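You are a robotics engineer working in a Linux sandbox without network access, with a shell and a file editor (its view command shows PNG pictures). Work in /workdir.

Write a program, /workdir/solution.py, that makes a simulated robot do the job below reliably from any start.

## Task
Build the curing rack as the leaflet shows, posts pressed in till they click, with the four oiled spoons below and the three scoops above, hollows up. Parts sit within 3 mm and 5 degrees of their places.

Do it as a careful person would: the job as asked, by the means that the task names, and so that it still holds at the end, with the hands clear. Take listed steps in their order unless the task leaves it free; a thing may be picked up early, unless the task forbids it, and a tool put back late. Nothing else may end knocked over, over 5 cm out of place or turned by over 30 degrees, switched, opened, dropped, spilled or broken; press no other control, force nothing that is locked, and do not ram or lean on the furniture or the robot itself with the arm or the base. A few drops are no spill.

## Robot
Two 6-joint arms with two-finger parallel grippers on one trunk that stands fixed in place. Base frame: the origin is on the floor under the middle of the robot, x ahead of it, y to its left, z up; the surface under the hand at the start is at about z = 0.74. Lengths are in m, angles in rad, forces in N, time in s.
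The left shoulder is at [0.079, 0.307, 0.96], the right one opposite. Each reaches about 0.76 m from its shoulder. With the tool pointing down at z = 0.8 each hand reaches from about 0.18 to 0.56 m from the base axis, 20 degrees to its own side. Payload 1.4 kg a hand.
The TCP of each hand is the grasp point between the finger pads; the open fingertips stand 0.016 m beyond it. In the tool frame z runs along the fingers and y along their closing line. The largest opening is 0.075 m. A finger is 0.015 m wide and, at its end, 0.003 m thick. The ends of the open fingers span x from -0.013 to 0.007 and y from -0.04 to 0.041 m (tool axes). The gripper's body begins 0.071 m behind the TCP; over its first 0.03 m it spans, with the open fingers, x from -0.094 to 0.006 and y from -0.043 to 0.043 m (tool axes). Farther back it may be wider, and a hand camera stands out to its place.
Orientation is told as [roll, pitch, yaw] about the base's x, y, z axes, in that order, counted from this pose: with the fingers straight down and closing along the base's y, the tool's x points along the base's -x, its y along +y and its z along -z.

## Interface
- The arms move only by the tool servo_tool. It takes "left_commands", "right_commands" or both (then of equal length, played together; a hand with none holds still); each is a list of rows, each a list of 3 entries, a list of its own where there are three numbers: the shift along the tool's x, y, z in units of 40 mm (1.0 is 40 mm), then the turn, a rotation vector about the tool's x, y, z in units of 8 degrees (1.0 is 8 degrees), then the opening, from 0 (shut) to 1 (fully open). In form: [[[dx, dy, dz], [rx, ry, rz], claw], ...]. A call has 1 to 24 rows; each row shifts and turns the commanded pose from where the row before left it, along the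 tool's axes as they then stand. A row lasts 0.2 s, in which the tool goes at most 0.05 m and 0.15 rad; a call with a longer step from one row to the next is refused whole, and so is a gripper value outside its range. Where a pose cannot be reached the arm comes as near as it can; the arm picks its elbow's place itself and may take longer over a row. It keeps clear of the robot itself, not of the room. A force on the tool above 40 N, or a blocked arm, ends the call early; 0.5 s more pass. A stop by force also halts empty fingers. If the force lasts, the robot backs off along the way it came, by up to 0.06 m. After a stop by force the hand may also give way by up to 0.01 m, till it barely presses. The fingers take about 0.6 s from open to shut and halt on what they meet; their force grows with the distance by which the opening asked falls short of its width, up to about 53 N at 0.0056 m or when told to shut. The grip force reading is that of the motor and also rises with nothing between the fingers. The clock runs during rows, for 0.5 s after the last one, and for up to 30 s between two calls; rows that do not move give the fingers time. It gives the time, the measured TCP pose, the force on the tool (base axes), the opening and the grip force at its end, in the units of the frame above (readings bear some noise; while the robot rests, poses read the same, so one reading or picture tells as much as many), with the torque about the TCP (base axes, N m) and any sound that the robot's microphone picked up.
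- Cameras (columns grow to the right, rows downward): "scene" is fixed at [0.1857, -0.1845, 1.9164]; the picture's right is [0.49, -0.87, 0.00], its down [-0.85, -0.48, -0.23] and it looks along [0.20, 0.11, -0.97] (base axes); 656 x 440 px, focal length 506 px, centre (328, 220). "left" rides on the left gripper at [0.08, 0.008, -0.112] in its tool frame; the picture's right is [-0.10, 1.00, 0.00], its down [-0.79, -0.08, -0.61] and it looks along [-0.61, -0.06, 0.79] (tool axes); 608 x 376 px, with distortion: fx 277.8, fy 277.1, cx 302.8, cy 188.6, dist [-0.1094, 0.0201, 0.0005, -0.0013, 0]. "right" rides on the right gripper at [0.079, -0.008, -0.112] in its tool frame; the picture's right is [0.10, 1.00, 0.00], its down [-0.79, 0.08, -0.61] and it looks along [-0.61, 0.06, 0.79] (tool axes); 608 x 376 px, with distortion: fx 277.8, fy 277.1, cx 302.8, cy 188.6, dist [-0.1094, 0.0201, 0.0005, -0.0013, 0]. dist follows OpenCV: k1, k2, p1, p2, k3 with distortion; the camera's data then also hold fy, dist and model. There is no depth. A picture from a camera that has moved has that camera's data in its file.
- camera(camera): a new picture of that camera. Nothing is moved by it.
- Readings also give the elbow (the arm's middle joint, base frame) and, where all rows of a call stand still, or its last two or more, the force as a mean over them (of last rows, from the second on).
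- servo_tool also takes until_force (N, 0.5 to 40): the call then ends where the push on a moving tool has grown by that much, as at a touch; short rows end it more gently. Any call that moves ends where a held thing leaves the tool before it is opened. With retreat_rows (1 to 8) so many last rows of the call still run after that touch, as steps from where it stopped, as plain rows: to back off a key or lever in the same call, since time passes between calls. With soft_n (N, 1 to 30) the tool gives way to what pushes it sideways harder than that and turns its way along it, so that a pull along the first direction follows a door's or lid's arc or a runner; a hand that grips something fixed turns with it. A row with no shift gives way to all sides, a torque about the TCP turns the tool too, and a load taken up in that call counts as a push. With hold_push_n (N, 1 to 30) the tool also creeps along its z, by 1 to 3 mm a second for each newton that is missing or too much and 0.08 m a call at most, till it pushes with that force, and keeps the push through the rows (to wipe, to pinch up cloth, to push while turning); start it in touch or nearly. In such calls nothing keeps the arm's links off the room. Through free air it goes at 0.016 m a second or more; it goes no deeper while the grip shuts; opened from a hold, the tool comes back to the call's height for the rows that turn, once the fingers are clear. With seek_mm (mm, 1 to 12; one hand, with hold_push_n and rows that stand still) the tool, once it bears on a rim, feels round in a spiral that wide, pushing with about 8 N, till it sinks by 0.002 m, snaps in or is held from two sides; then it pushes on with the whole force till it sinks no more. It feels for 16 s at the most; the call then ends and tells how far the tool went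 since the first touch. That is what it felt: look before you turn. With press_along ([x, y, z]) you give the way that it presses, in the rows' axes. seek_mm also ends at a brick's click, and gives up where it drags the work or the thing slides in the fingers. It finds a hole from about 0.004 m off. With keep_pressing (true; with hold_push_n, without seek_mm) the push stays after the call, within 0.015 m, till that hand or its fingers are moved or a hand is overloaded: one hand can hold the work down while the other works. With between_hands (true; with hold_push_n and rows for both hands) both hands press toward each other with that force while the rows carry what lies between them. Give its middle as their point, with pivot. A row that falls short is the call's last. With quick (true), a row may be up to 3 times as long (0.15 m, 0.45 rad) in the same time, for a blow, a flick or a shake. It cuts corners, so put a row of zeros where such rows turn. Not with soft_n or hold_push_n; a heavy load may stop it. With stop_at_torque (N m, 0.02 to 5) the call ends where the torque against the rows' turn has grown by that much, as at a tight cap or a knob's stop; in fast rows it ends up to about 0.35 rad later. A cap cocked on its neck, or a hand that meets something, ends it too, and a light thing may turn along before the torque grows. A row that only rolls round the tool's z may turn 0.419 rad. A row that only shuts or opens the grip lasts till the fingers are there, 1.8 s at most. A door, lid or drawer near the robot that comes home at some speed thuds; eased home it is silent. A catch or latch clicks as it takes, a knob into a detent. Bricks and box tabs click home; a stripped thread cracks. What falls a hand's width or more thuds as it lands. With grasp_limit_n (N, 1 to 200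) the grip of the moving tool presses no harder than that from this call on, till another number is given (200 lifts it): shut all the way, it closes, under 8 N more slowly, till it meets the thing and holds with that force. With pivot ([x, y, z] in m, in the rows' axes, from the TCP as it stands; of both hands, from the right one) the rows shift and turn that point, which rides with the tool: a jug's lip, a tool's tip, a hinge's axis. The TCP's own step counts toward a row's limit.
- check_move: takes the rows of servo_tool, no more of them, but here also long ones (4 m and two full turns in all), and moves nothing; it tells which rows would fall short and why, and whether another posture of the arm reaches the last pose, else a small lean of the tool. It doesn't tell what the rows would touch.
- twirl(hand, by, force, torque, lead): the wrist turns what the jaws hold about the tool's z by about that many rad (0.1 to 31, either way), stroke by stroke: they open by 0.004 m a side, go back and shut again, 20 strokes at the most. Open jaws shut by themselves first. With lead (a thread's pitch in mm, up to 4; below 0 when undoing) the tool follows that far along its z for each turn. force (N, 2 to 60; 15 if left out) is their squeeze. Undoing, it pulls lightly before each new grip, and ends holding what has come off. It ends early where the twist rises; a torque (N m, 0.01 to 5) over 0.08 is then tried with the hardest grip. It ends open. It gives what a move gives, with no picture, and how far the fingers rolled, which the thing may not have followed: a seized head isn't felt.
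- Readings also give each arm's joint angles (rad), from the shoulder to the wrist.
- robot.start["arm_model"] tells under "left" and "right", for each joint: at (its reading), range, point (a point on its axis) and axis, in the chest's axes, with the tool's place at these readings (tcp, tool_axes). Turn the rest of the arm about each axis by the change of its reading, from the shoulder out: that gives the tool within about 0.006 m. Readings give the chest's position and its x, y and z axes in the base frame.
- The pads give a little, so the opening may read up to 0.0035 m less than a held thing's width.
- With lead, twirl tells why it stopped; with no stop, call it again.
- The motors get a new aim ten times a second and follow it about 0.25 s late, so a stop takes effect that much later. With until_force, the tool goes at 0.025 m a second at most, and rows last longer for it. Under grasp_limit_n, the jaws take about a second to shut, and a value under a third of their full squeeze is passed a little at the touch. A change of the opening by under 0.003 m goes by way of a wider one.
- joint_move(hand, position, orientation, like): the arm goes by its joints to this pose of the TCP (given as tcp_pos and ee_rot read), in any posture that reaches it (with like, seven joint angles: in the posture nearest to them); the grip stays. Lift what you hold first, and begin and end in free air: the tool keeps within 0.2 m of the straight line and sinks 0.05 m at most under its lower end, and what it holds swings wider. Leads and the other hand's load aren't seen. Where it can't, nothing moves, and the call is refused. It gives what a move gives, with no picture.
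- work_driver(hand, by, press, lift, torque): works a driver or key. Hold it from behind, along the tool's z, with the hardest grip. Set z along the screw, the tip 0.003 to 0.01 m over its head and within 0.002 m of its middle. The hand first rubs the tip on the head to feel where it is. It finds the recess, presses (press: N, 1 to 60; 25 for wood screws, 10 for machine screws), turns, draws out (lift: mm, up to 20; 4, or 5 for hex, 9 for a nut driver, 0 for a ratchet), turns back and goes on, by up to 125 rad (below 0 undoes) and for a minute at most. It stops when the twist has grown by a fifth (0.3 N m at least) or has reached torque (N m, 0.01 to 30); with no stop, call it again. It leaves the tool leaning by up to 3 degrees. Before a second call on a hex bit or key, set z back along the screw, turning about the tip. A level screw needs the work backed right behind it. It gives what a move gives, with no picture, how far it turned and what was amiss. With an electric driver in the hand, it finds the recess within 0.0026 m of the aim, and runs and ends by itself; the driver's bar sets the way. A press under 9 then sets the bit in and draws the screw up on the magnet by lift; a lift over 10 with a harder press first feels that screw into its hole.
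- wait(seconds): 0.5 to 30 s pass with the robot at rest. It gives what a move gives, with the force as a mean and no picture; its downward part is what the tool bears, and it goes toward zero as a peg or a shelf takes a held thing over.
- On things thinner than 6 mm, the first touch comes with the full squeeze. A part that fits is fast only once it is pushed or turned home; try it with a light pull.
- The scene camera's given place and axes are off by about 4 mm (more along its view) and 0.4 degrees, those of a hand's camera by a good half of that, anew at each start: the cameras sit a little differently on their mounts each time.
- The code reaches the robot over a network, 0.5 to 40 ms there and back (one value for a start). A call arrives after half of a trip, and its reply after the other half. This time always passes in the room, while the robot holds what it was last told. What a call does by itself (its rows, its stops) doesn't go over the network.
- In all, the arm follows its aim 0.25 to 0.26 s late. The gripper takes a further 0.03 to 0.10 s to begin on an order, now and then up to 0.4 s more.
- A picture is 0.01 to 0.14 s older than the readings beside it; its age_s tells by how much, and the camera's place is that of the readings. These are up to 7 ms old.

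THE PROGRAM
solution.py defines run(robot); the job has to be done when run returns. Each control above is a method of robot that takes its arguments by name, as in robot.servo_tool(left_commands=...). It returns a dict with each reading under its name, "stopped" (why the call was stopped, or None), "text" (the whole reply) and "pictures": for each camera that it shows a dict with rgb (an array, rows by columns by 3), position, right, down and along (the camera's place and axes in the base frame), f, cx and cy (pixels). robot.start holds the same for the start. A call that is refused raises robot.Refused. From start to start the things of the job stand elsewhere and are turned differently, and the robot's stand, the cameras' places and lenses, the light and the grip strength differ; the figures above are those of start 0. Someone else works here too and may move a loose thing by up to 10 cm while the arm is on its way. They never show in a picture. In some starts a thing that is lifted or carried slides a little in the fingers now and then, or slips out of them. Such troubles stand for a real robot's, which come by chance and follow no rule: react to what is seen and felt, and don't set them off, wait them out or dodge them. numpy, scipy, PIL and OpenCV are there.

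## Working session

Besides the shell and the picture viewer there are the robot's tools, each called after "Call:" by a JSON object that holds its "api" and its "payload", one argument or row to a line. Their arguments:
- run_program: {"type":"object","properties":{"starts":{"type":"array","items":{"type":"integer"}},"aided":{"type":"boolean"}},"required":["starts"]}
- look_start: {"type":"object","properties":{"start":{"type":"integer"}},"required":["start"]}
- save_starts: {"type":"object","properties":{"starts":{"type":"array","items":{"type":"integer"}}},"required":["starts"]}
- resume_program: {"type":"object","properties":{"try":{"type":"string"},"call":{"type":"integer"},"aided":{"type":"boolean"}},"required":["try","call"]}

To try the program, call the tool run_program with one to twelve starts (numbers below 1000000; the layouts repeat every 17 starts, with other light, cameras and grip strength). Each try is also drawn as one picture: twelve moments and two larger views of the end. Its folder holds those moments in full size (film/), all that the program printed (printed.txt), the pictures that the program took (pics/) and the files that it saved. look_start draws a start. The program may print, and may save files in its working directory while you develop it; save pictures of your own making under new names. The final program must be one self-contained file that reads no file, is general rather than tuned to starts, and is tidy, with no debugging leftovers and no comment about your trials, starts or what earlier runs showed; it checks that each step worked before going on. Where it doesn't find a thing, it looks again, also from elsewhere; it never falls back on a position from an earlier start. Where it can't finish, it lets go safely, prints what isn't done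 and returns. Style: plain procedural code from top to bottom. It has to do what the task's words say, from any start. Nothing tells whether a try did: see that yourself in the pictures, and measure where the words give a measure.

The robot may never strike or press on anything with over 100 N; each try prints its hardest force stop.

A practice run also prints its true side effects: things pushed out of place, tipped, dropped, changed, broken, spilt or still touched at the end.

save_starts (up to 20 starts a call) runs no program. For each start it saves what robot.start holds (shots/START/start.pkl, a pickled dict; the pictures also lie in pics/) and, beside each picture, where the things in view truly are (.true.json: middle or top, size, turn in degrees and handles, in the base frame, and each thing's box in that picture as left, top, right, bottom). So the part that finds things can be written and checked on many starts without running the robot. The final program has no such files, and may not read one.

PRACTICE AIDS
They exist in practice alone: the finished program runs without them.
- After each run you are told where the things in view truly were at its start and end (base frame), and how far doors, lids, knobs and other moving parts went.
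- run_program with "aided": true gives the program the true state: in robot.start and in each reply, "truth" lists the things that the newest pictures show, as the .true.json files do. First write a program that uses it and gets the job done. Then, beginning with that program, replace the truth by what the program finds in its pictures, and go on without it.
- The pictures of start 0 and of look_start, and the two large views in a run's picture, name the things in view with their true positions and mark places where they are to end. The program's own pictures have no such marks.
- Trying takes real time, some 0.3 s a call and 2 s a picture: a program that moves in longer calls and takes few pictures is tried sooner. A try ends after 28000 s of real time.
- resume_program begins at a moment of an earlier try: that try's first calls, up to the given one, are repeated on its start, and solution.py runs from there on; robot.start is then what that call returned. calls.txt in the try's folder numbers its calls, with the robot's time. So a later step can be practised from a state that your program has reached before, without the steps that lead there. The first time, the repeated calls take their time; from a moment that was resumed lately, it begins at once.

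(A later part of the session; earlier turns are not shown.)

```bash
cd /workdir; cat src/55_plan.py
```

```text
# ---------------------------------------------------------------- planning
#
# Arms and what they carry are covered with balls (x, y, z, radius), other things with boxes.

def finger_balls():
    levels = np.array(FINGER)[::-1]
    balls = []
    for z in (14.1, 9, 4, -2, -9, -17, -26, -36, -47, -58):
        front, back, inner, outer = [np.interp(z, levels[:, 0], column) for column in levels[:, 1:].T]
        radius = (outer - inner) / 2
        count = int((back - front - 2 * radius) / max(7, 1.4 * radius)) + 2
        balls += [(x, inner + radius, z, radius) for x in np.linspace(front + radius, back - radius, count)]
    return np.array(balls)


def thing_balls(kind):
    shape = SHAPES[kind]
    cells = np.unique((shape["points"] // 9).astype(int), axis=0, return_index=True)[1]
    return np.c_[shape["points"][cells], np.ones(len(cells))]


FINGER_BALLS = finger_balls()
BODY_BALLS = np.array([(x, y, z, 15) for x in (-82, -57, -31, -6) for y in (-31, -10, 10, 31) for z in (-74, -92)]
                      + [(-44, 0, -115, 35), (-44, 0, -145, 37), (-44, 0, -170, 42), (85, 0, -119, 25),
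                         (60, 0, -128, 16), (35, 0, -132, 16), (10, 0, -132, 16)], float)
FOREARM_BALLS = np.array([(-60, 0, z, 42) for z in (65, 125, 185, 245)], float)
GUARD_BALLS = np.array([(-84, 48, -66, 31), (-84, -48, -66, 31), (-5, 52, -57, 28), (-5, -52, -57, 28),
                        (0, 40, 10, 23), (0, -40, 10, 23), (85, 0, -127, 34), (-44, 0, -179, 56)], float)
TRUNK_BOXES = np.array([((-300, -427, -300), (152, 427, 117)), ((-300, -345, 0), (105, 345, 260))], float)
LOAD_BALLS = {kind: thing_balls(kind) for kind in STOCK}
AMPLE = 30.0
REGRIP_COST = 12
NECK_WIDTHS = {"spoon": 20, "scoop": 23}  # the fingers meet the shoulders of the bowl
RIM_WIDTH = 5
STEADY_ELBOW = 1.0


def room(state, points, radii, ignore):
    """How far balls keep from things and obstacles, and how far they keep above table and board.

    The hands come from above, so what overhangs also bars the space beneath it.
    """
    flat, radii = points.reshape(-1, 3), np.broadcast_to(radii, points.shape[:-1]).ravel()
    field = state["field"]
    cells = np.clip(((flat - np.r_[MAP_CORNER, 0]) / FIELD_CELL + 0.5).astype(int), 0, np.array(field.shape) - 1)
    gap, floor = field[tuple(cells.T)] - radii, flat[:, 2] - radii
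    columns, reach = np.ascontiguousarray(flat.T), radii + AMPLE
    for thing in state["things"]:
        if any(thing is other or thing["parent"] is other for other in ignore):
            continue
        pose, boxes = world_pose(thing), SHAPES[thing["kind"]]["boxes"]
        corners = apply(pose, block(boxes[:, 0].min(0), boxes[:, 1].max(0)))
        near = np.flatnonzero(columns[2] - reach < corners[:, 2].max())
        for axis in (1, 0):
            values, extent = columns[axis, near], corners[:, axis]
            near = near[(values + reach[near] > extent.min()) & (values - reach[near] < extent.max())]
        if thing["kind"] == "board":
            over = depth_in("board", pose, flat[near] * [1, 1, 0] + [0, 0, 9]) < radii[near] + 3
            floor[near] -= BOARD_TOP * over
        elif len(near):
            raised = np.maximum(flat[near], [-np.inf, -np.inf, 0 if in_hand(thing) else corners[:, 2].min()])
            gap[near] = np.minimum(gap[near], depth_in(thing["kind"], pose, raised) - radii[near])
    return np.minimum(gap, AMPLE).reshape(points.shape[:-1]).min(-1), floor.reshape(points.shape[:-1]).min(-1)


def room_from_trunk(tool, angles):
    """How far a hand is from where the robot stops it to keep it clear of its own trunk."""
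    poses = joint_frames(tool["base"], angles - tool["errors"][:6])[-1]
    return (box_distance(TRUNK_BOXES, apply(poses, GUARD_BALLS[:, :3])) - GUARD_BALLS[:, 3]).min(-1) - 6


def clearance(state, tool, angles, opening, ignore=(), load=None):
    """The room that an arm has in each of the postures (true angles), with its load if one is given."""
    frames = joint_frames(true_base(tool), angles)
    groups = [(frames[6] @ shift(y=side * opening / 2), FINGER_BALLS * [1, side, 1, 1]) for side in (1, -1)]
    groups += [(frames[6], BODY_BALLS), (frames[2], FOREARM_BALLS)]
    if load is not None:
        groups.append((frames[6] @ load["pose"], LOAD_BALLS[load["kind"]]))
    points = np.concatenate([apply(frame, balls[:, :3]) for frame, balls in groups], -2)
    gap, floor = room(state, points, np.concatenate([balls[:, 3] for _, balls in groups]), (tool,) + tuple(ignore))
    return np.minimum(gap, room_from_trunk(tool, angles)), floor


def reach_for(tool, poses):
    """True joint angles for tool poses, and their slack; the elbow's counts less as the arm straightens."""
    angles, slack = joint_angles(true_base(tool), poses)
    readings = angles - tool["errors"][:6]
    inside = np.minimum((readings - JOINT_LOW) * [1, 1, 0.4, 1, 1, 1], JOINT_HIGH - readings).min(-1)
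    return angles, np.where(slack < -0.03, slack, inside)


def strain(tool, poses, rise):
    """The cost of standing at tool poses and of rising from there; infinite where out of reach."""
    angles, slack = reach_for(tool, poses)
    slack = np.minimum(slack, reach_for(tool, shift(z=rise) @ poses)[1] + 0.02)
    cost = 60 * np.maximum(0.25 - slack, 0) ** 2 + 4 * (1 + poses[..., 2, 2]) + 0.1 * angles[..., 5] ** 2
    for place in tool["barred"]:
        cost = cost + 40 * (length(poses[..., :3, 3] - place) < 50)
    return angles, np.where(slack > 0.05, cost, np.inf)


def rate(state, tool, poses, rise, opening, ignore=(), sunk=0.0):
    """The cost of tool poses with their strain and the room that they leave once the other arm is parked."""
    angles, cost = strain(tool, poses, rise)
    ignore += (state["tools"][OTHER[tool["hand"]]],)
    flat, opening = cost.reshape(-1), np.broadcast_to(opening, cost.shape).ravel()
    usable = np.flatnonzero(flat < np.inf)
    for i in range(0, len(usable), 400):
        chunk = usable[i:i + 400]
        gap, floor = clearance(state, tool, angles.reshape(-1, 6)[chunk], opening[chunk], ignore)
        flat[chunk] += np.where((gap > 1.2) & (floor > 0.3 - sunk), 0.2 * np.maximum(7 - gap, 0) ** 2, np.inf)
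    return flat.reshape(cost.shape)


def closing_width(kind, poses, nearest, margin=0.0):
    """The opening at which the fingers meet a thing, of their length from tool z = nearest on."""
    levels = np.array(FINGER)[::-1]
    x, y, z = np.moveaxis(apply(inverse(poses), SHAPES[kind]["points"][::1 + 4 * (margin > 0)]), -1, 0)
    front, back, inner = [np.interp(z, levels[:, 0], column) for column in levels[:, 1:4].T]
    between = (x > front - margin) & (x < back + margin) & (z > nearest) & (z < levels[-1, 0] + margin)
    return 2 * (abs(y) - inner).max(-1, where=between, initial=0)


def grip_table(kind):
    """The ways to hold a kind of thing: tool poses in its axes, with costs, widths and symmetries.

    Pinches are x and z, the level that the fingertips go down to (for a post: how far past its axis) and the cost.
    """
    tilts, yaws, spins = (-25, -12, 0, 10, 20, 30, 38, 45), (0,), (0, 180)
    if kind == "post":
        tilts, spins = (-10, 0, 10, 20, 30, 40, 50, 65, 80, 95), range(0, 360, 15)
        pinches = [(0, z, tip, cost + extra) for z, cost in ((45, 2), (62, 0.5), (76, 0), (88, 0.5))
                   for tip, extra in ((10, 0), (3, 6))]
    elif kind == "spacer":
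        pinches, spins = [(0, 14, 3, 0), (0, 18, 10, 1.5)], range(0, 360, 15)
    elif kind in COMBS:
        tilts += (-40, -35, -30, 50)
        pinches = [(x, 9, 2, (x / 35) ** 2) for x in range(-100, 101, 10)]
    else:
        places, middle = {"spoon": ((-72, -56, -40, -25, -12, -1, 5, 11), 5),
                          "scoop": ((-45, -35, -26, -18, -11), -10)}[kind]
        pinches = [(x, 6, tip, cost + ((x - middle) / 28) ** 2) for x in places for tip, cost in ((-3, 0), (1.3, 1))]
        yaws, spins = (0, 180), (0,)
    grips = []
    for x, z, tip, cost in pinches:
        for yaw, tilt in zip(*grid(yaws, tilts)):
            depth = tip if kind == "post" else (z - tip - 5 * abs(np.sin(tilt * DEG))) / np.cos(tilt * DEG)
            pose = aim(x, 0, z, yaw, tilt) @ shift(-1, 0, depth - FINGER[0][0])
            width = closing_width(kind, pose, 3)
            if closing_width(kind, pose, -60) < width + 1.5:
                grips.append((pose, shift(x, 0, z), cost, max(width, NECK_WIDTHS.get(kind, 0))))
    poses, centres, costs, widths = map(np.array, zip(*grips))
    return dict(poses=poses, centres=centres, costs=costs, widths=widths, spins=turn(2, np.array(spins) * DEG))


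def pinch_table(kind):
    """The places at which a thing can be pinched: middle, the directions across which it is held, width and cost.

    The directions are given as the matrix that projects onto them.
    """
    sideways, upways, round_about = np.diag((0, 1, 0)), np.diag((0, 0, 1)), np.diag((1, 1, 0))
    if kind == "post":
        pinches = [((0, 0, z), round_about, 12, 0) for z in (45, 62, 76)]
    elif kind == "spacer":
        pinches = [((0, 0, 13), round_about, 24, 0), ((0, 0, 13), upways, 26, 6)]
    elif kind in COMBS:
        pinches = [((x, 0, 10), axes, 22, (x / 35) ** 2) for x in range(-100, 101, 25) for axes in (sideways, upways)]
    else:
        handle, bowl = {
            "spoon": (((-70, 5), (-45, 5), (-20, 5), (5, 6)), [((57, 0, 7), sideways, 41, 5)]),
            "scoop": (((-45, 6), (-33, 6), (-22, 7), (-13, 8.5)),
                      [((30, 0, 12), round_about, 54, 8), ((30, 0, 17), round_about, 54, 14)])}[kind]
        pinches = [((x, 0, z), axes, 18, cost + ((x + 5) / 35) ** 2)
                   for x, z in handle for axes, cost in ((sideways, 0), (upways, 2))] + bowl
    if kind == "scoop":
        for x, y, _ in turn(2, np.arange(-90, 91, 30) * DEG)[:, :3, 0]:
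            normal = unit(np.array([x, y, -0.44]))
            pinches.append(((30 + 24.5 * x, 22 * y, 20), np.outer(normal, normal), RIM_WIDTH, 3))
    return [np.array(column, float) for column in zip(*pinches)]


PARTS = ("post", "spacer") + CARVED + COMBS
GRIPS = {kind: grip_table(kind) for kind in PARTS}
PINCHES = {kind: pinch_table(kind) for kind in PARTS}


def squared(pose, choice, share=1.0):
    """The pose in the tool that a thing takes as the fingers shut on it and turn it square, or by a share of that."""
    across = pose[:3, :3] @ unit(choice["axes"] @ pose[1, :3])
    axis = np.cross(across, [0, 1, 0])
    point = apply(pose, choice["pinch"][None])[0]
    turned = motion(np.r_[0, 0, 0, share * unit(axis) * np.arcsin(min(length(axis), 1))])
    return shift(point[0], 0, point[2]) @ turned @ shift(*-point) @ pose


def setbacks(state, poses):
    """The cost of tool poses like those with which a thing was missed before."""
    return 6 * sum((length(poses[..., :3, 3] - missed[:3, 3]) < 14)
                   & ((poses[..., :3, :3] * missed[:3, :3]).sum((-1, -2)) > 2.88) for missed in state["missed"])


def pick_choices(state, hand, thing):
    """For each way to hold a thing: the cost of picking it up, and how it is done."""
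    kind, pose = thing["kind"], world_pose(thing)
    grips, tool = GRIPS[kind], state["tools"][hand]
    poses = pose @ grips["spins"] @ grips["poses"][:, None]
    best, picks = np.full(len(poses), np.inf), [None] * len(poses)
    for spare, extra in ((8, 0), (5, 2)):
        opening = grips["widths"].max() + 2 * spare
        costs = rate(state, tool, poses, 60, opening) + (grips["costs"] + extra)[:, None] + setbacks(state, poses)
        for i in np.flatnonzero(costs.min(1) < best):
            best[i] = costs[i].min()
            picks[i] = dict(hand=hand, thing=thing, grip=inverse(pose) @ poses[i, costs[i].argmin()], skew=0,
                            pinch=grips["centres"][i, :3, 3], axes=np.diag((kind in ("post", "spacer"), 1, 0)),
                            opening=opening, widths=(0.6 * grips["widths"][i], grips["widths"][i] + 6))
    return best + state["random"].uniform(0, 2 * thing["failures"], len(best)), picks


def awkward_picks(state, hand, thing):
    """The best ways to get hold of a thing that lies badly: the fingers come at any angle and turn it as they shut."""
    kind, pose, tool, random = thing["kind"], world_pose(thing), state["tools"][hand], state["random"]
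    x, y, _ = middle_of(thing) - tool["base"][:3, 3]
    picks = []
    for attempt in range(10):
        points, axes, widths, costs = [column[:, None].repeat(2000, 1).reshape((-1,) + column.shape[1:])
                                       for column in PINCHES[kind]]
        pitch, lean, roll, bite = random.uniform([-15, -50, -115, 4], [58, 50, 115, 10], (len(costs), 4)).T
        poses = aim(*apply(pose, points).T, np.arctan2(y, x) / DEG, pitch) @ turn(0, lean * DEG) @ turn(2, roll * DEG)
        poses = poses @ shift(-1, 0, bite - FINGER[0][0])
        skews = np.arccos(np.minimum(length((axes @ pose[:3, :3].T @ poses[:, :3, 1:2])[..., 0]), 1)) / DEG
        shallow = 10 - bite + widths / 3 * np.sin(skews * DEG)
        usable = (skews < 45) & ((widths > RIM_WIDTH) | (poses[:, :3, 2] @ pose[:3, 2] < -0.4))
        costs = np.where(usable, 2 + costs + (skews / 16) ** 2 + (shallow / 3) ** 2, np.inf) + setbacks(state, poses)
        guess = costs + strain(tool, poses, 60)[1] + random.uniform(0, 3 * attempt, len(costs))
        best = np.argsort(guess)[:min(np.isfinite(guess).sum(), 500)]
        if not len(best):
            continue
        grips = inverse(pose) @ poses[best]
        spans = np.maximum(closing_width(kind, grips, -60, 2), NECK_WIDTHS.get(kind, 0))
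        spans[widths[best] == RIM_WIDTH] = RIM_WIDTH + 2
        total = costs[best] + rate(state, tool, poses[best], 60, spans + 12, (thing,))
        total += np.maximum(spans - widths[best] - 5, 0) / 2
        body = depth_in(kind, pose, apply(poses[best], BODY_BALLS[:, :3])) - BODY_BALLS[:, 3]
        for k in np.flatnonzero((total < np.inf) & (spans < 63) & (body.min(1) > 3)):
            picks.append(dict(hand=hand, thing=thing, grip=grips[k], skew=skews[best[k]], pinch=points[best[k]],
                              axes=axes[best[k]], opening=spans[k] + 12, cost=total[k],
                              widths=(0.4 * widths[best[k]], spans[k] + 5)))
        if len(picks) > 200:
            break
    return sorted(picks, key=lambda choice: choice["cost"])[:60]


def put_poses(kind, goal, grips):
    """The tool poses, for each grip and each symmetry, that leave a thing at goal."""
    return goal[..., None, None, :, :] @ GRIPS[kind]["spins"] @ grips[:, None]


def put_costs(state, hand, thing, goal, grips, sunk=0.0, width=None):
    """For each grip and symmetry the cost of putting a thing at a goal."""
    kind, tool = thing["kind"], state["tools"][hand]
    poses = put_poses(kind, goal_pose(goal), grips)
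    if width is None:
        width = tool["opening"] if tool["held"] is thing and len(grips) == 1 else GRIPS[kind]["widths"].max()
    costs = rate(state, tool, poses, goal["entry"] + 15, width + 7, (thing,), sunk)
    angles = reach_for(tool, poses)[0]
    if goal["parent"]:
        costs = costs + 60 * np.maximum(STEADY_ELBOW - angles[..., 2], 0) ** 2
    if goal.get("press"):
        frames = joint_frames(true_base(tool), angles)
        for joint in (3, 4):
            arm = goal_pose(goal)[:3, 3] - frames[joint][..., :3, 3]
            costs = costs + (np.cross(frames[joint][..., :3, JOINT_AXES[joint]], arm)[..., 2] / 50) ** 2
        foot_hidden = np.maximum(grips[:, 2, 0] - 0.25, 0)
        costs = costs + 40 * foot_hidden[:, None]
    return costs


def goal_pose(goal):
    return goal["pose"] if goal["parent"] is None else world_pose(goal["parent"]) @ goal["pose"]


def with_rack(state, count=None):
    """The state as it will be once the first so many steps of the leaflet are done."""
    return dict(state, things=state["things"] + sum(job_steps(state["board"])[:count], []))


def table_spots(state, thing):
    """Goals on the table at which a thing has room around it, also once the rack stands. A post lies there."""
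    kind = thing["kind"]
    turns = [0] if kind == "spacer" else range(0, 180, 15) if kind in COMBS else range(0, 360, 30)
    x, y, yaw = grid(np.arange(230, 560, 25), np.arange(-400, 401, 30), turns)
    level = resting(kind, turn(1, 90 * DEG * (kind == "post")))
    poses = shift(x, y) @ turn(2, yaw * DEG) @ level
    points = apply(poses, block(SHAPES[kind]["low"], SHAPES[kind]["high"]))
    cells = np.clip(((points[..., :2] - MAP_CORNER) / FIELD_CELL[0]).astype(int), 0, np.array(state["table"].shape) - 1)
    poses = poses[(state["table"][cells[..., 0], cells[..., 1]] > 15).all(1)]
    for stride in (8, 1):
        balls = LOAD_BALLS[kind][::stride, :3]
        gap, floor = room(with_rack(state), apply(poses, balls), 14.0, (thing,) + tuple(state["tools"].values()))
        poses = poses[(gap > 0) & (floor > apply(level, balls)[:, 2].min() - 14.5)]
    return [dict(kind=kind, parent=None, pose=pose, entry=0, threaded=False) for pose in poses]


def free_spots(state, thing, goal):
    """Goals at which a thing can be left for a while: a post also in a hole, a comb also between the posts."""
    kind, board = thing["kind"], state["board"]
    if kind == "post" and not thing["tumbled"]:
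        spots = [dict(goal, pose=shift(u, v, POST_SEAT), press=False) for u, v in POST_SPOTS]
        return [spot for spot in spots if occupant(state, spot, 15) is None]
    spots = table_spots(state, thing)
    if kind in COMBS and not thing["doubtful"] and not any(t["parent"] is board for t in things_of(state, "spoon")):
        spots += [dict(goal, pose=shift(u, 0, BOARD_TOP), entry=25, threaded=False) for u in (-50, 0, 50)]
    return spots


def plan_set_down(state, hand, thing, grip, width, count=16000):
    """The cost of the best spot on the table for a thing held in a grip, and that spot.

    If the grip doesn't let it down level, it is leant so that it tips the right way up when it is let go.
    """
    kind, random = thing["kind"], state["random"]
    spots = np.array([spot["pose"] for spot in table_spots(state, thing)] or [shift(z=-1000)])
    level = spots[random.integers(len(spots), size=count)]
    roll = random.choice([0, 0, 15, 30, 45, 60, 75, 90, 135, 180], count) * random.choice([-1, 1], count)
    pitch = random.choice([0, 0, 0, 0, 20, -20, 45, -45], count)
    poses = level @ turn(1, pitch * DEG) @ turn(0, roll * DEG) @ random.choice(GRIPS[kind]["spins"], count)
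    corners, middle = SHAPES[kind]["corners"][::3], np.r_[(SHAPES[kind]["low"] + SHAPES[kind]["high"]) / 2, 1]
    lift = random.choice([0, 0, 0, 6, 14], count)
    poses = shift(z=lift - apply(poses, corners)[..., 2].min(1)) @ poses
    fall = ((poses - level) @ middle)[:, 2]
    costs = rate(with_rack(state), state["tools"][hand], poses @ grip, 50, width + 10, (thing,), 2)
    costs += (roll / 15) ** 2 + fall / 3
    best = costs.argmin()
    return costs[best], dict(kind=kind, parent=None, pose=poses[best], entry=0, threaded=False,
                             leant=bool(roll[best] or pitch[best] or lift[best]))


def occupant(state, goal, within):
    """The thing of a goal's kind that stands about there, if any."""
    for thing in things_of(state, goal["kind"]):
        if length(world_pose(thing)[:3, 3] - goal_pose(goal)[:3, 3]) < within and not in_hand(thing):
            return thing
    return None


def plan_stopover(state, thing, goal, ways):
    """The best place to put a thing down so that a new grip reaches its goal.

    Ways are (hand, grips, their costs) for the first leg. Gives (cost, way, grip's index, spot).
    """
    kind, grips = thing["kind"], GRIPS[thing["kind"]]
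    last = {hand: put_costs(state, hand, thing, goal, grips["poses"]).min(1) + grips["costs"] for hand in SIDE}
    spots = free_spots(state, thing, goal)
    spots = [spots[i] for i in state["random"].permutation(len(spots))[:500]]

    def shortlist(grip_poses, costs, count):
        chosen = np.argsort(costs)[:count]
        chosen = chosen[costs[chosen] < np.inf]
        return grip_poses[chosen], costs[chosen], chosen

    def rough(hand, grip_poses, costs):
        grip_poses, costs, _ = shortlist(grip_poses, costs, 60 // len(grips["spins"]) + 2)
        poses = put_poses(kind, np.array([goal_pose(spot) for spot in spots]), grip_poses)
        return (strain(state["tools"][hand], poses, 40)[1] + costs[:, None]).min((1, 2), initial=np.inf)

    def fine(hand, spot, grip_poses, costs, sunk):
        grip_poses, costs, chosen = shortlist(grip_poses, costs, 60)
        if not len(chosen):
            return np.inf, None
        costs = costs + put_costs(state, hand, thing, spot, grip_poses, sunk).min(1)
        return costs.min(), chosen[costs.argmin()]

    if not spots:
        return np.inf, None, None, None
    if kind in CARVED:
        tips = apply(grips["poses"], FINGER_BALLS[:3, :3])[..., 2].min(1)
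        last = {hand: np.where(tips > 1, costs, np.inf) for hand, costs in last.items()}
        ways = [(hand, poses, np.where((len(poses) == 1) | (apply(poses, FINGER_BALLS[:3, :3])[..., 2].min(1) > 1),
                                       costs, np.inf)) for hand, poses, costs in ways]
    guess = np.min([rough(*way) for way in ways], 0) + np.min([rough(h, grips["poses"], last[h]) for h in SIDE], 0)
    best = (np.inf, None, None, None)
    for count, i in enumerate(np.argsort(guess)[:40]):
        if guess[i] >= best[0] or count > 10 and best[0] < np.inf:
            break
        onward = min(fine(hand, dict(spots[i], entry=50), grips["poses"], last[hand], 0)[0] for hand in SIDE)
        for way in ways * int(onward < best[0]):
            cost, index = fine(way[0], spots[i], way[1], way[2], 4 * (len(way[1]) == 1))
            if cost + onward < best[0]:
                best = (cost + onward, way, index, spots[i])
    return best


def by_the_bowl(choice):
    """Whether a pick holds a spoon or scoop by its bowl, which is too unsure a grip to lay it on the rack."""
    return choice["thing"]["kind"] in CARVED and choice["pinch"][0] > 15


def plan_awkward(state, thing, goal, last_leg):
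    """The best awkward pick of a thing, with the cost of getting it on to its goal; None if there is none."""
    picks = []
    for hand in SIDE:
        found = awkward_picks(state, hand, thing)
        if found:
            grips = np.array([inverse(squared(inverse(choice["grip"]), choice)) for choice in found])
            widths = closing_width(thing["kind"], grips, -60, 0.1)[:, None]
            direct = put_costs(state, hand, thing, goal, grips, width=widths).min(1)
            direct[[by_the_bowl(choice) for choice in found]] = np.inf
            righting = np.maximum(np.arccos(-grips[:, 2, 2].clip(-1, 1)) / DEG - 60, 0) * (thing["kind"] != "post")
            onward = np.minimum(direct, REGRIP_COST + 4 + last_leg + (righting / 20) ** 2)
            picks += [dict(choice, cost=choice["cost"] + cost) for choice, cost in zip(found, onward)]
    return min(picks, key=lambda choice: choice["cost"], default=None)


def plan_fetch(state, things, goals):
    """Chooses a thing for the first goal, with an eye on the later ones, and how to pick it up."""
    grips = GRIPS[goals[0]["kind"]]["poses"]
    puts = [{hand: put_costs(state, hand, things[0], goal, grips).min(1) for hand in SIDE} for goal in goals]
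    choices = [{hand: pick_choices(state, hand, thing) for hand in SIDE} for thing in things]
    easiest = [min(picks[hand][0].min() for hand in SIDE) for picks in choices]
    direct = np.array([[min(min((picks[hand][0] + put[hand]).min() for hand in SIDE), least + 25, 100)
                        for picks, least in zip(choices, easiest)] for put in puts])
    rows, columns = linear_sum_assignment(direct)
    last_leg = min(puts[0][hand].min() for hand in SIDE)
    for j in sorted(range(len(things)), key=lambda j: (j not in columns[rows == 0], direct[0, j])):
        picks = choices[j]
        cost, hand = min(((picks[hand][0] + puts[0][hand]).min(), hand) for hand in SIDE)
        choice = picks[hand][1][(picks[hand][0] + puts[0][hand]).argmin()]
        if cost > REGRIP_COST + 4 and easiest[j] < np.inf:
            detour, way, index, _ = plan_stopover(state, things[j], goals[0], [(h, grips, picks[h][0]) for h in SIDE])
            if detour + REGRIP_COST < cost:
                cost, choice = detour + REGRIP_COST, picks[way[0]][1][index]
        awkward = plan_awkward(state, things[j], goals[0], last_leg) if easiest[j] > 6 or cost == np.inf else None
        if awkward and awkward["cost"] < cost:
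            return awkward
        if cost < np.inf:
            return dict(choice, cost=cost)
    return None


def easiest_pick(state, thing):
    """The cost of the easiest way to pick a thing up, and that way; None if there is none."""
    ways = [way for hand in SIDE for way in zip(*pick_choices(state, hand, thing))]
    if min(cost for cost, _ in ways) > 10:
        ways += [(choice["cost"], choice) for hand in SIDE for choice in awkward_picks(state, hand, thing)]
    return min(ways, key=lambda way: way[0])


def job_steps(board):
    """The leaflet's steps as lists of goals. Entry is the height over its place at which a part engages."""
    def goals(kind, poses, entry):
        return [dict(kind=kind, parent=board, pose=pose, entry=entry, press=kind == "post",
                     threaded=kind not in CARVED)
                for pose in poses]

    post_top, lengthwise = POST_SEAT + POST_LENGTH, turn(2, 90 * DEG)
    spots = sorted(POST_SPOTS, key=lambda spot: spot[0])
    return [goals("post", [shift(u, v, POST_SEAT) for u, v in spots], BOARD_TOP - POST_SEAT),
            goals("spoon bowl comb", [shift(0, 39, 18)], post_top - 18),
            goals("spoon handle comb", [shift(0, -39, 18)], post_top - 18),
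            goals("spoon", [shift(u, -17.5, 32) @ lengthwise for u in SPOON_SPOTS[::-1]], 9),
            goals("spacer", [shift(u, v, 40) for u, v in spots], post_top - 40),
            goals("scoop bowl comb", [shift(0, 39, 66)], post_top - 66),
            goals("scoop handle comb", [shift(0, -39, 66)], post_top - 66),
            goals("scoop", [shift(u, 9.5, 80) @ lengthwise for u in SCOOP_SPOTS[::-1]], 9)]
```

```bash
cd /workdir; cat src/10_head.py; cat src/60_move.py
```

```text
"""Builds the curing rack: posts, spoon combs, spoons, spacers, scoop combs, scoops.

Lengths are in mm and the table top is z = 0. The outlines of the known parts are fitted to
the pictures of the hand cameras. One Gaussian estimate holds the poses of all things together
with the errors of both arms, so every picture also calibrates the arm that took it. Each part
is carried to its place with a grasp that is planned against this estimate; where no single
grasp will do, the part is put down on the way and gripped anew, also by the other hand.
"""
import cv2
import numpy as np
from scipy.linalg import block_diag
from scipy.ndimage import distance_transform_edt
from scipy.optimize import linear_sum_assignment
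from scipy.spatial import ConvexHull
from scipy.spatial.transform import Rotation

DEG = np.pi / 180
TABLE_HEIGHT = 740.0
SIDE = {"left": 1, "right": -1}
OTHER = {"left": "right", "right": "left"}


# ---------------------------------------------------------------- poses

def turn(axis, angle):
    """Poses (one for each angle) turned about the x, y or z axis."""
    angle = np.asarray(angle, float)
    result = np.tile(np.eye(4), angle.shape + (1, 1))
    i, j = (axis + 1) % 3, (axis + 2) % 3
    result[..., i, i] = result[..., j, j] = np.cos(angle)
    result[..., j, i] = np.sin(angle)
    result[..., i, j] = -np.sin(angle)
    return result


def shift(x=0.0, y=0.0, z=0.0):
    offset = np.stack(np.broadcast_arrays(x, y, z), -1)
    result = np.tile(np.eye(4), offset.shape[:-1] + (1, 1))
    result[..., :3, 3] = offset
    return result


def inverse(pose):
    result = pose.copy()
    result[..., :3, :3] = np.swapaxes(pose[..., :3, :3], -1, -2)
    result[..., :3, 3:] = -result[..., :3, :3] @ pose[..., :3, 3:]
    return result


def apply(pose, points):
    return points @ np.swapaxes(pose[..., :3, :3], -1, -2) + pose[..., None, :3, 3]


def motion(twist):
    """The pose for a shift and a rotation vector."""
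    result = shift(*twist[:3])
    result[:3, :3] = cv2.Rodrigues(np.array(twist[3:], float))[0]
    return result


def twist_of(pose):
    return np.r_[pose[:3, 3], Rotation.from_matrix(pose[:3, :3]).as_rotvec()]


def adjoint(pose):
    """Expresses small motions of the frame at pose in the frame that pose is given in."""
    result = np.zeros((6, 6))
    result[:3, :3] = result[3:, 3:] = pose[:3, :3]
    x, y, z = pose[:3, 3]
    result[:3, 3:] = np.array([[0, -z, y], [z, 0, -x], [-y, x, 0]]) @ pose[:3, :3]
    return result


def length(vectors):
    return np.sqrt(np.einsum("...i,...i", vectors, vectors))


def unit(vectors):
    return vectors / (length(vectors)[..., None] + 1e-12)


def grid(*axes):
    """All combinations of the values, as one array for each axis."""
    return [a.ravel() for a in np.meshgrid(*axes, indexing="ij")]


def aim(x, y, z, yaw=0.0, tilt=0.0):
    """A tool pose: fingers down, leant forward by tilt and then turned by yaw (degrees)."""
    return shift(x, y, z) @ turn(2, yaw * DEG) @ turn(1, np.pi - tilt * DEG)


# ---------------------------------------------------------------- the arms

JOINT_AXES = (2, 1, 1, 1, 0, 2)
LINKS = shift(*np.array([[20, 0, 0], [0, 0, 264], [-60, 0, 245], [0, 0, 74], [0, 0, 0],
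                         [44, 0, 166.3]]).T)
JOINT_LOW = np.array([-2.583, -1.535, 0.45, -1.535, -1.535, -2.059])
JOINT_HIGH = np.array([2.583, 2.059, 3.054, 1.535, 1.535, 2.059])
LINK_WEIGHTS = 9.81 * np.array([0.15, 1.47, 0.98, 0.46, 0.35, 0.75])
LINK_CENTRES = np.array([[0, 0, 0], [0, 0, 130], [-50, 0, 120], [0, 0, 50], [0, 0, 20], [0, 0, 60]])
SAG = np.array([0, 0.04, 0.04, 0.33, 0.5, 0]) * DEG
BACKLASH = np.array([0, 0.04, 0, 0.1, 0.07, 0]) * DEG


def joint_frames(base, angles):
    """The frames of the six joints and then of the tool."""
    frames = []
    for i, axis in enumerate(JOINT_AXES):
        frames.append(base @ turn(axis, angles[..., i]))
        base = frames[-1] @ LINKS[i]
    return frames + [base]


def joint_angles(base, tool):
    """The joint angles for tool poses, and how far (rad) they keep inside their ranges."""
    wrist = inverse(base) @ tool @ inverse(LINKS[5])
    swing = np.arctan2(wrist[..., 1, 3], wrist[..., 0, 3])
    wrist = turn(2, -swing) @ wrist
    lean = -np.arcsin(np.clip(wrist[..., 1, 2], -1, 1))
    pitch = np.arctan2(wrist[..., 0, 2], wrist[..., 2, 2]) % (2 * np.pi)
    rest = turn(0, -lean) @ turn(1, -pitch) @ wrist
    roll = np.arctan2(rest[..., 1, 0], rest[..., 0, 0])
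    out = wrist[..., 0, 3] - 20 - 74 * np.sin(pitch)
    up = wrist[..., 2, 3] - 74 * np.cos(pitch)
    upper, fore, crook = 264, np.hypot(60, 245), np.arctan2(60, 245)
    cosine = (out ** 2 + up ** 2 - upper ** 2 - fore ** 2) / (2 * upper * fore)
    bend = np.arccos(np.clip(cosine, -1, 1))
    lift = np.arctan2(out, up) - np.arctan2(fore * np.sin(bend), upper + fore * np.cos(bend))
    angles = np.stack([swing, lift, bend + crook, pitch - lift - bend - crook, lean, roll], -1)
    slack = np.minimum(angles - JOINT_LOW, JOINT_HIGH - angles).min(-1)
    return angles, slack - np.maximum(cosine - 1, 0)


def joint_loads(angles):
    """The torques (N m) with which gravity turns the joints."""
    frames = joint_frames(np.eye(4), angles)
    centres = np.array([apply(f, c[None])[0] for f, c in zip(frames, LINK_CENTRES)])
    torques = np.zeros(6)
    for i, axis in enumerate(JOINT_AXES):
        x, y, _ = LINK_WEIGHTS[i:] @ (centres[i:] - frames[i][:3, 3])
        torques[i] = frames[i][:3, axis] @ [-y, x, 0]
    return torques / 1000


def droop(angles):
    """How far gravity bends each joint beyond its reading."""
    loads = joint_loads(angles)
    return SAG * loads + BACKLASH * np.tanh(loads / 0.05)


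def levers(frames, point):
    """How each joint moves a point that rides on the tool."""
    return np.array([np.cross(f[:3, axis], point - f[:3, 3]) for f, axis in zip(frames, JOINT_AXES)])


# ---------------------------------------------------------------- moving the arms

STIFFNESS = np.array([360, 360, 360, 10, 10, 10]) * 1000.0
SWEEP = np.array([500, 500, 400, 280, 200, 120])
STILL = [[0.0, 0.0, 0.0], [0.0, 0.0, 0.0]]
SAFE_GAP = 14.0
BEARING_FORCE = 13.0
PARK = {hand: aim(220, 430 * side, 280, 20 * side, 10) for hand, side in SIDE.items()}


def call(state, hand, rows, **options):
    """Sends rows to one arm and takes the readings. Tells whether they ran to their end."""
    robot, tool = state["robot"], state["tools"][hand]
    for i in range(0, len(rows), 24):
        try:
            reply = robot.servo_tool(**{hand + "_commands": rows[i:i + 24]}, **options)
        except robot.Refused:
            reply = dict(state["reply"], stopped="refused", text="", heard=None)
        take_readings(state, reply)
        listen(state, reply)
        barred = "out of reach" in reply["text"]
        if reply["stopped"] or barred:
            tool.update(command=read_pose(reply, hand), aim=tool["angles"])
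            tool["barred"] += [tool["pose"][:3, 3]] * barred
            return False
    return True


def drive(state, hand, postures, pace, free=True, **options):
    """Moves an arm through postures, at most pace mm a row. Tells whether nothing stopped it.

    In free air the move is reckoned from where the arm stands, which makes up for its lag;
    in touch with something, from where it was last sent.
    """
    tool = state["tools"][hand]
    path = [tool["angles"] if free else tool["aim"]]
    for posture in postures:
        angles = readings_for(tool, posture)
        path += list(np.linspace(path[-1], angles, int(abs(angles - path[-1]).max() / 0.02) + 2)[1:])
    path = np.array(path)
    poses = joint_frames(tool["base"], path)[-1]
    turns = Rotation.from_matrix((inverse(poses[:-1]) @ poses[1:])[:, :3, :3]).magnitude()
    effort = np.maximum(length(np.diff(poses[:, :3, 3], axis=0)) / pace, turns / min(0.135, pace / 200))
    effort = np.r_[0, np.cumsum(effort + 1e-9)]
    speeds = np.ones(int(effort[-1]) + 3)
    speeds[[1, -2, 0, -1]] = 0.7, 0.7, 0.3, 0.3
    marks = np.r_[0, np.cumsum(speeds)] / speeds.sum() * effort[-1]
    poses = joint_frames(tool["base"], np.stack([np.interp(marks, effort, joint) for joint in path.T], -1))[-1]
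    poses[:, :3, :3] = poses[:, :3, :3] @ (poses[0, :3, :3].T @ tool["command"][:3, :3])
    steps = [twist_of(step) for step in inverse(poses[:-1]) @ poses[1:]]
    rows = [[list(s[:3] / 40), list(s[3:] / (8 * DEG)), tool["claw"]] for s in steps]
    tool.update(command=poses[-1], aim=path[-1])
    return call(state, hand, rows + [STILL + [tool["claw"]]], **options)


def set_claw(state, hand, opening, **options):
    tool = state["tools"][hand]
    tool["claw"] = float(np.clip(opening / 75, 0, 1))
    return call(state, hand, [STILL + [tool["claw"]]] * 2, **options)


def straight(tool, start, end):
    """The postures along a straight line between two tool poses, as far as it is within reach."""
    twist = twist_of(inverse(start) @ end)
    count = int(max(length(twist[:3]) / 7, length(twist[3:]) / 0.04)) + 1
    angles, slack = reach_for(tool, np.array([start @ motion(twist * k / count) for k in range(count + 1)]))
    within = np.logical_and.accumulate(slack >= min(slack[0] - 0.002, 0.02))
    return angles[within]


def working_point(tool):
    """The point in the tool's axes whose place matters most: the foot of its load, if it has one."""
    return tool["held"]["pose"][:3, 3] if tool["held"] else np.zeros(3)


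def slide(state, hand, pose, pace=15.0, free=True, **options):
    """Moves the tool along a straight line. Tells whether nothing stopped it."""
    tool = state["tools"][hand]
    start = joint_frames(true_base(tool), true_angles(tool) + (not free) * (tool["aim"] - tool["angles"]))[-1]
    postures = straight(tool, start, pose)
    return drive(state, hand, postures[min(1, len(postures) - 1):], pace, free, **options)


def nudge(state, hand, offset, spin=(0, 0, 0), pace=5.0):
    """Shifts the working point from where it stands, and turns the tool about it."""
    tool = state["tools"][hand]
    point = tool["pose"] @ shift(*working_point(tool))
    change = shift(*point[:3, 3]) @ motion(np.r_[offset, spin]) @ shift(*-point[:3, 3])
    return slide(state, hand, change @ tool["pose"], pace)


def borne(state, hand):
    """Whether something pushes the tool up harder than the friction of the joints would."""
    return state["reply"][hand + "_wrist_force"][2] > BEARING_FORCE


def lower(state, hand, pose):
    """Goes down to a tool pose in short steps that keep the working point on its line, till something bears it."""
    tool = state["tools"][hand]
    for _ in range(int(miss(tool, pose)[2] / 4) + 3):
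        x, y, z = miss(tool, pose)
        if z < 0.8 or not nudge(state, hand, [-x / 2, -y / 2, -min(z, 4)], -0.5 * askew(tool, pose)):
            break
        if borne(state, hand) or askew(tool, pose, 2)[:2].any():
            break


def miss(tool, pose):
    """How far the working point is from where it would be at a tool pose."""
    return ((tool["pose"] - pose) @ np.r_[working_point(tool), 1])[:3]


def askew(tool, pose, leeway=1.0):
    """How far the tool is turned from a pose, about those of the table's axes where it is too far."""
    turned = twist_of(tool["pose"] @ inverse(pose))[3:]
    long_load = tool["held"] is not None and tool["held"]["kind"] in COMBS
    return turned * (abs(turned) > leeway * DEG * np.array([1.3, 1.3, 0.45 if long_load else 1.3]))


def aligned(tool, pose, within, leeway=1.0):
    return length(miss(tool, pose) * [1, 1, 0.5]) < within * leeway and not askew(tool, pose, leeway).any()


def settle(state, hand, pose, within):
    """Corrects the tool's place in small moves till it is aligned with a pose.

    The joints stick and then jump, so a move makes up for only a share of the miss.
    The share grows along an axis in which the arm doesn't yield.
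    """
    tool = state["tools"][hand]
    if length(miss(tool, pose)) > 6 or askew(tool, pose, 2).any():
        slide(state, hand, pose, 5)
    axes, shares, last = turn(2, tool["angles"][0])[:3, :3], np.full(3, 0.5), np.zeros(3)
    for _ in range(12):
        off = miss(tool, pose) @ axes
        shares = np.select([off * last > 0.6 * last ** 2, off * last < 0], [np.minimum(1.5 * shares, 1.3), 0.4], shares)
        last = off
        if borne(state, hand):
            pose = shift(z=1.5) @ pose
            nudge(state, hand, [0, 0, 3])
        elif aligned(tool, pose, within) or not nudge(state, hand, -axes @ (shares * off), -0.8 * askew(tool, pose)):
            break


def swing(start, end):
    return np.linspace(start, end, int(abs(end - start) @ SWEEP / 22) + 2)


def margins(state, tool, postures):
    """The least room that the arm and its load have in each posture."""
    opening = tool["opening"] if tool["held"] else 75 * tool["claw"]
    return np.minimum(*clearance(state, tool, postures, opening, load=tool["held"]))


def ways_out(state, tool, pose):
    """Paths from a tool pose to open space: straight up, then lifting the shoulder."""
    column = straight(tool, pose, shift(z=180) @ pose)
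    rooms = margins(state, tool, column)
    fine = np.logical_and.accumulate(rooms >= min(rooms[0] - 3, 6))
    ways = []
    for top in sorted({min(i, fine.sum() - 1) for i in (0, 4, 9, 16, 26)}):
        for lift in (0, 0.15, 0.35, 0.6):
            arc = swing(column[top], column[top] - [0, lift, 0, 0, 0, 0])[1:]
            gaps = margins(state, tool, arc)
            if gaps[-1] >= SAFE_GAP and gaps.min() >= min(rooms[top] - 0.5, SAFE_GAP):
                ways.append(np.vstack([column[:top + 1], arc]))
    return ways


def plan_route(state, tool, pose):
    """Postures that take the arm and its load to a tool pose with room to spare, or None."""
    def span(*postures):
        return length(np.diff(np.vstack(postures), axis=0) * SWEEP).sum()

    def clear(start, end):
        return margins(state, tool, swing(start, end)).min() >= SAFE_GAP

    outs, ins = ways_out(state, tool, tool["pose"]), [way[::-1] for way in ways_out(state, tool, pose)]
    pairs = sorted(((out, back) for out in outs for back in ins), key=lambda pair: span(*pair))
    for out, back in pairs[:12] + pairs[12::max(1, len(pairs) // 40)]:
        if clear(out[-1], back[0]):
            return np.vstack([out, back])
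    for _ in range(150 * bool(pairs)):
        out, back = pairs[state["random"].integers(len(pairs))]
        via = (out[-1] + back[0]) / 2 + state["random"].normal(0, 0.35, 6) - [0, 0.3, 0, 0, 0, 0]
        slack = reach_for(tool, joint_frames(true_base(tool), via)[-1])[1]
        if slack > 0.1 and clear(out[-1], via) and clear(via, back[0]):
            return np.vstack([out, via, back])
    return None


def back_off(state, hand):
    """Takes an arm that is hemmed in a little way to where it has more room."""
    tool = state["tools"][hand]
    offsets = np.array(grid((-20, 0, 20), (-20, 0, 20), (0, 20)))
    poses = shift(*offsets[..., None] * [0.25, 0.5, 0.75, 1]) @ tool["pose"]
    angles, slack = reach_for(tool, poses)
    rooms = margins(state, tool, angles)
    slide(state, hand, poses[(rooms.min(1) + rooms[:, -1] - 100 * (slack[:, -1] < 0.03)).argmax(), -1], 8)


def park(state, hand):
    """Takes an arm out of the other one's way, unless it is already. Tells whether it is."""
    return any(length(state["tools"][hand]["pose"][:3, 3] - PARK[hand][:3, 3]) < 40 or travel(state, hand, PARK[hand])
               for _ in range(3))


def travel(state, hand, pose, opening=None):
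    """Takes an arm to a tool pose, after parking the other one. Tells whether it got there."""
    tool = state["tools"][hand]
    if pose is not PARK[hand] and not park(state, OTHER[hand]):
        return False
    for _ in range(3):
        if not ways_out(state, tool, tool["pose"]):
            back_off(state, hand)
    if opening is not None:
        tool["claw"] = min(opening / 75, 1)
    route = plan_route(state, tool, pose)
    if route is None:
        return False
    tight, pace = np.flatnonzero(margins(state, tool, route) >= SAFE_GAP)[-1], 28.0 if tool["held"] else 40.0
    if drive(state, hand, route[1:tight + 1], pace) and drive(state, hand, route[tight:], 15.0):
        return length(tool["pose"][:3, 3] - pose[:3, 3]) < 12
    back_off(state, hand)
    if holds(state, hand):
        look(state, hand, [tool["held"]])
    return False


def photograph(state, hand):
    """Takes a picture. An arm that has crept on since its last readings is read anew."""
    tool, reply = state["tools"][hand], state["robot"].camera(camera=hand)
    listen(state, reply)
    picture = reply["pictures"][hand]
    if length((read_camera(picture) - read_pose(state["reply"], hand) @ tool["mount"])[:3, 3]) > 3:
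        call(state, hand, [STILL + [tool["claw"]]])
    return new_view(state, hand, picture)
```

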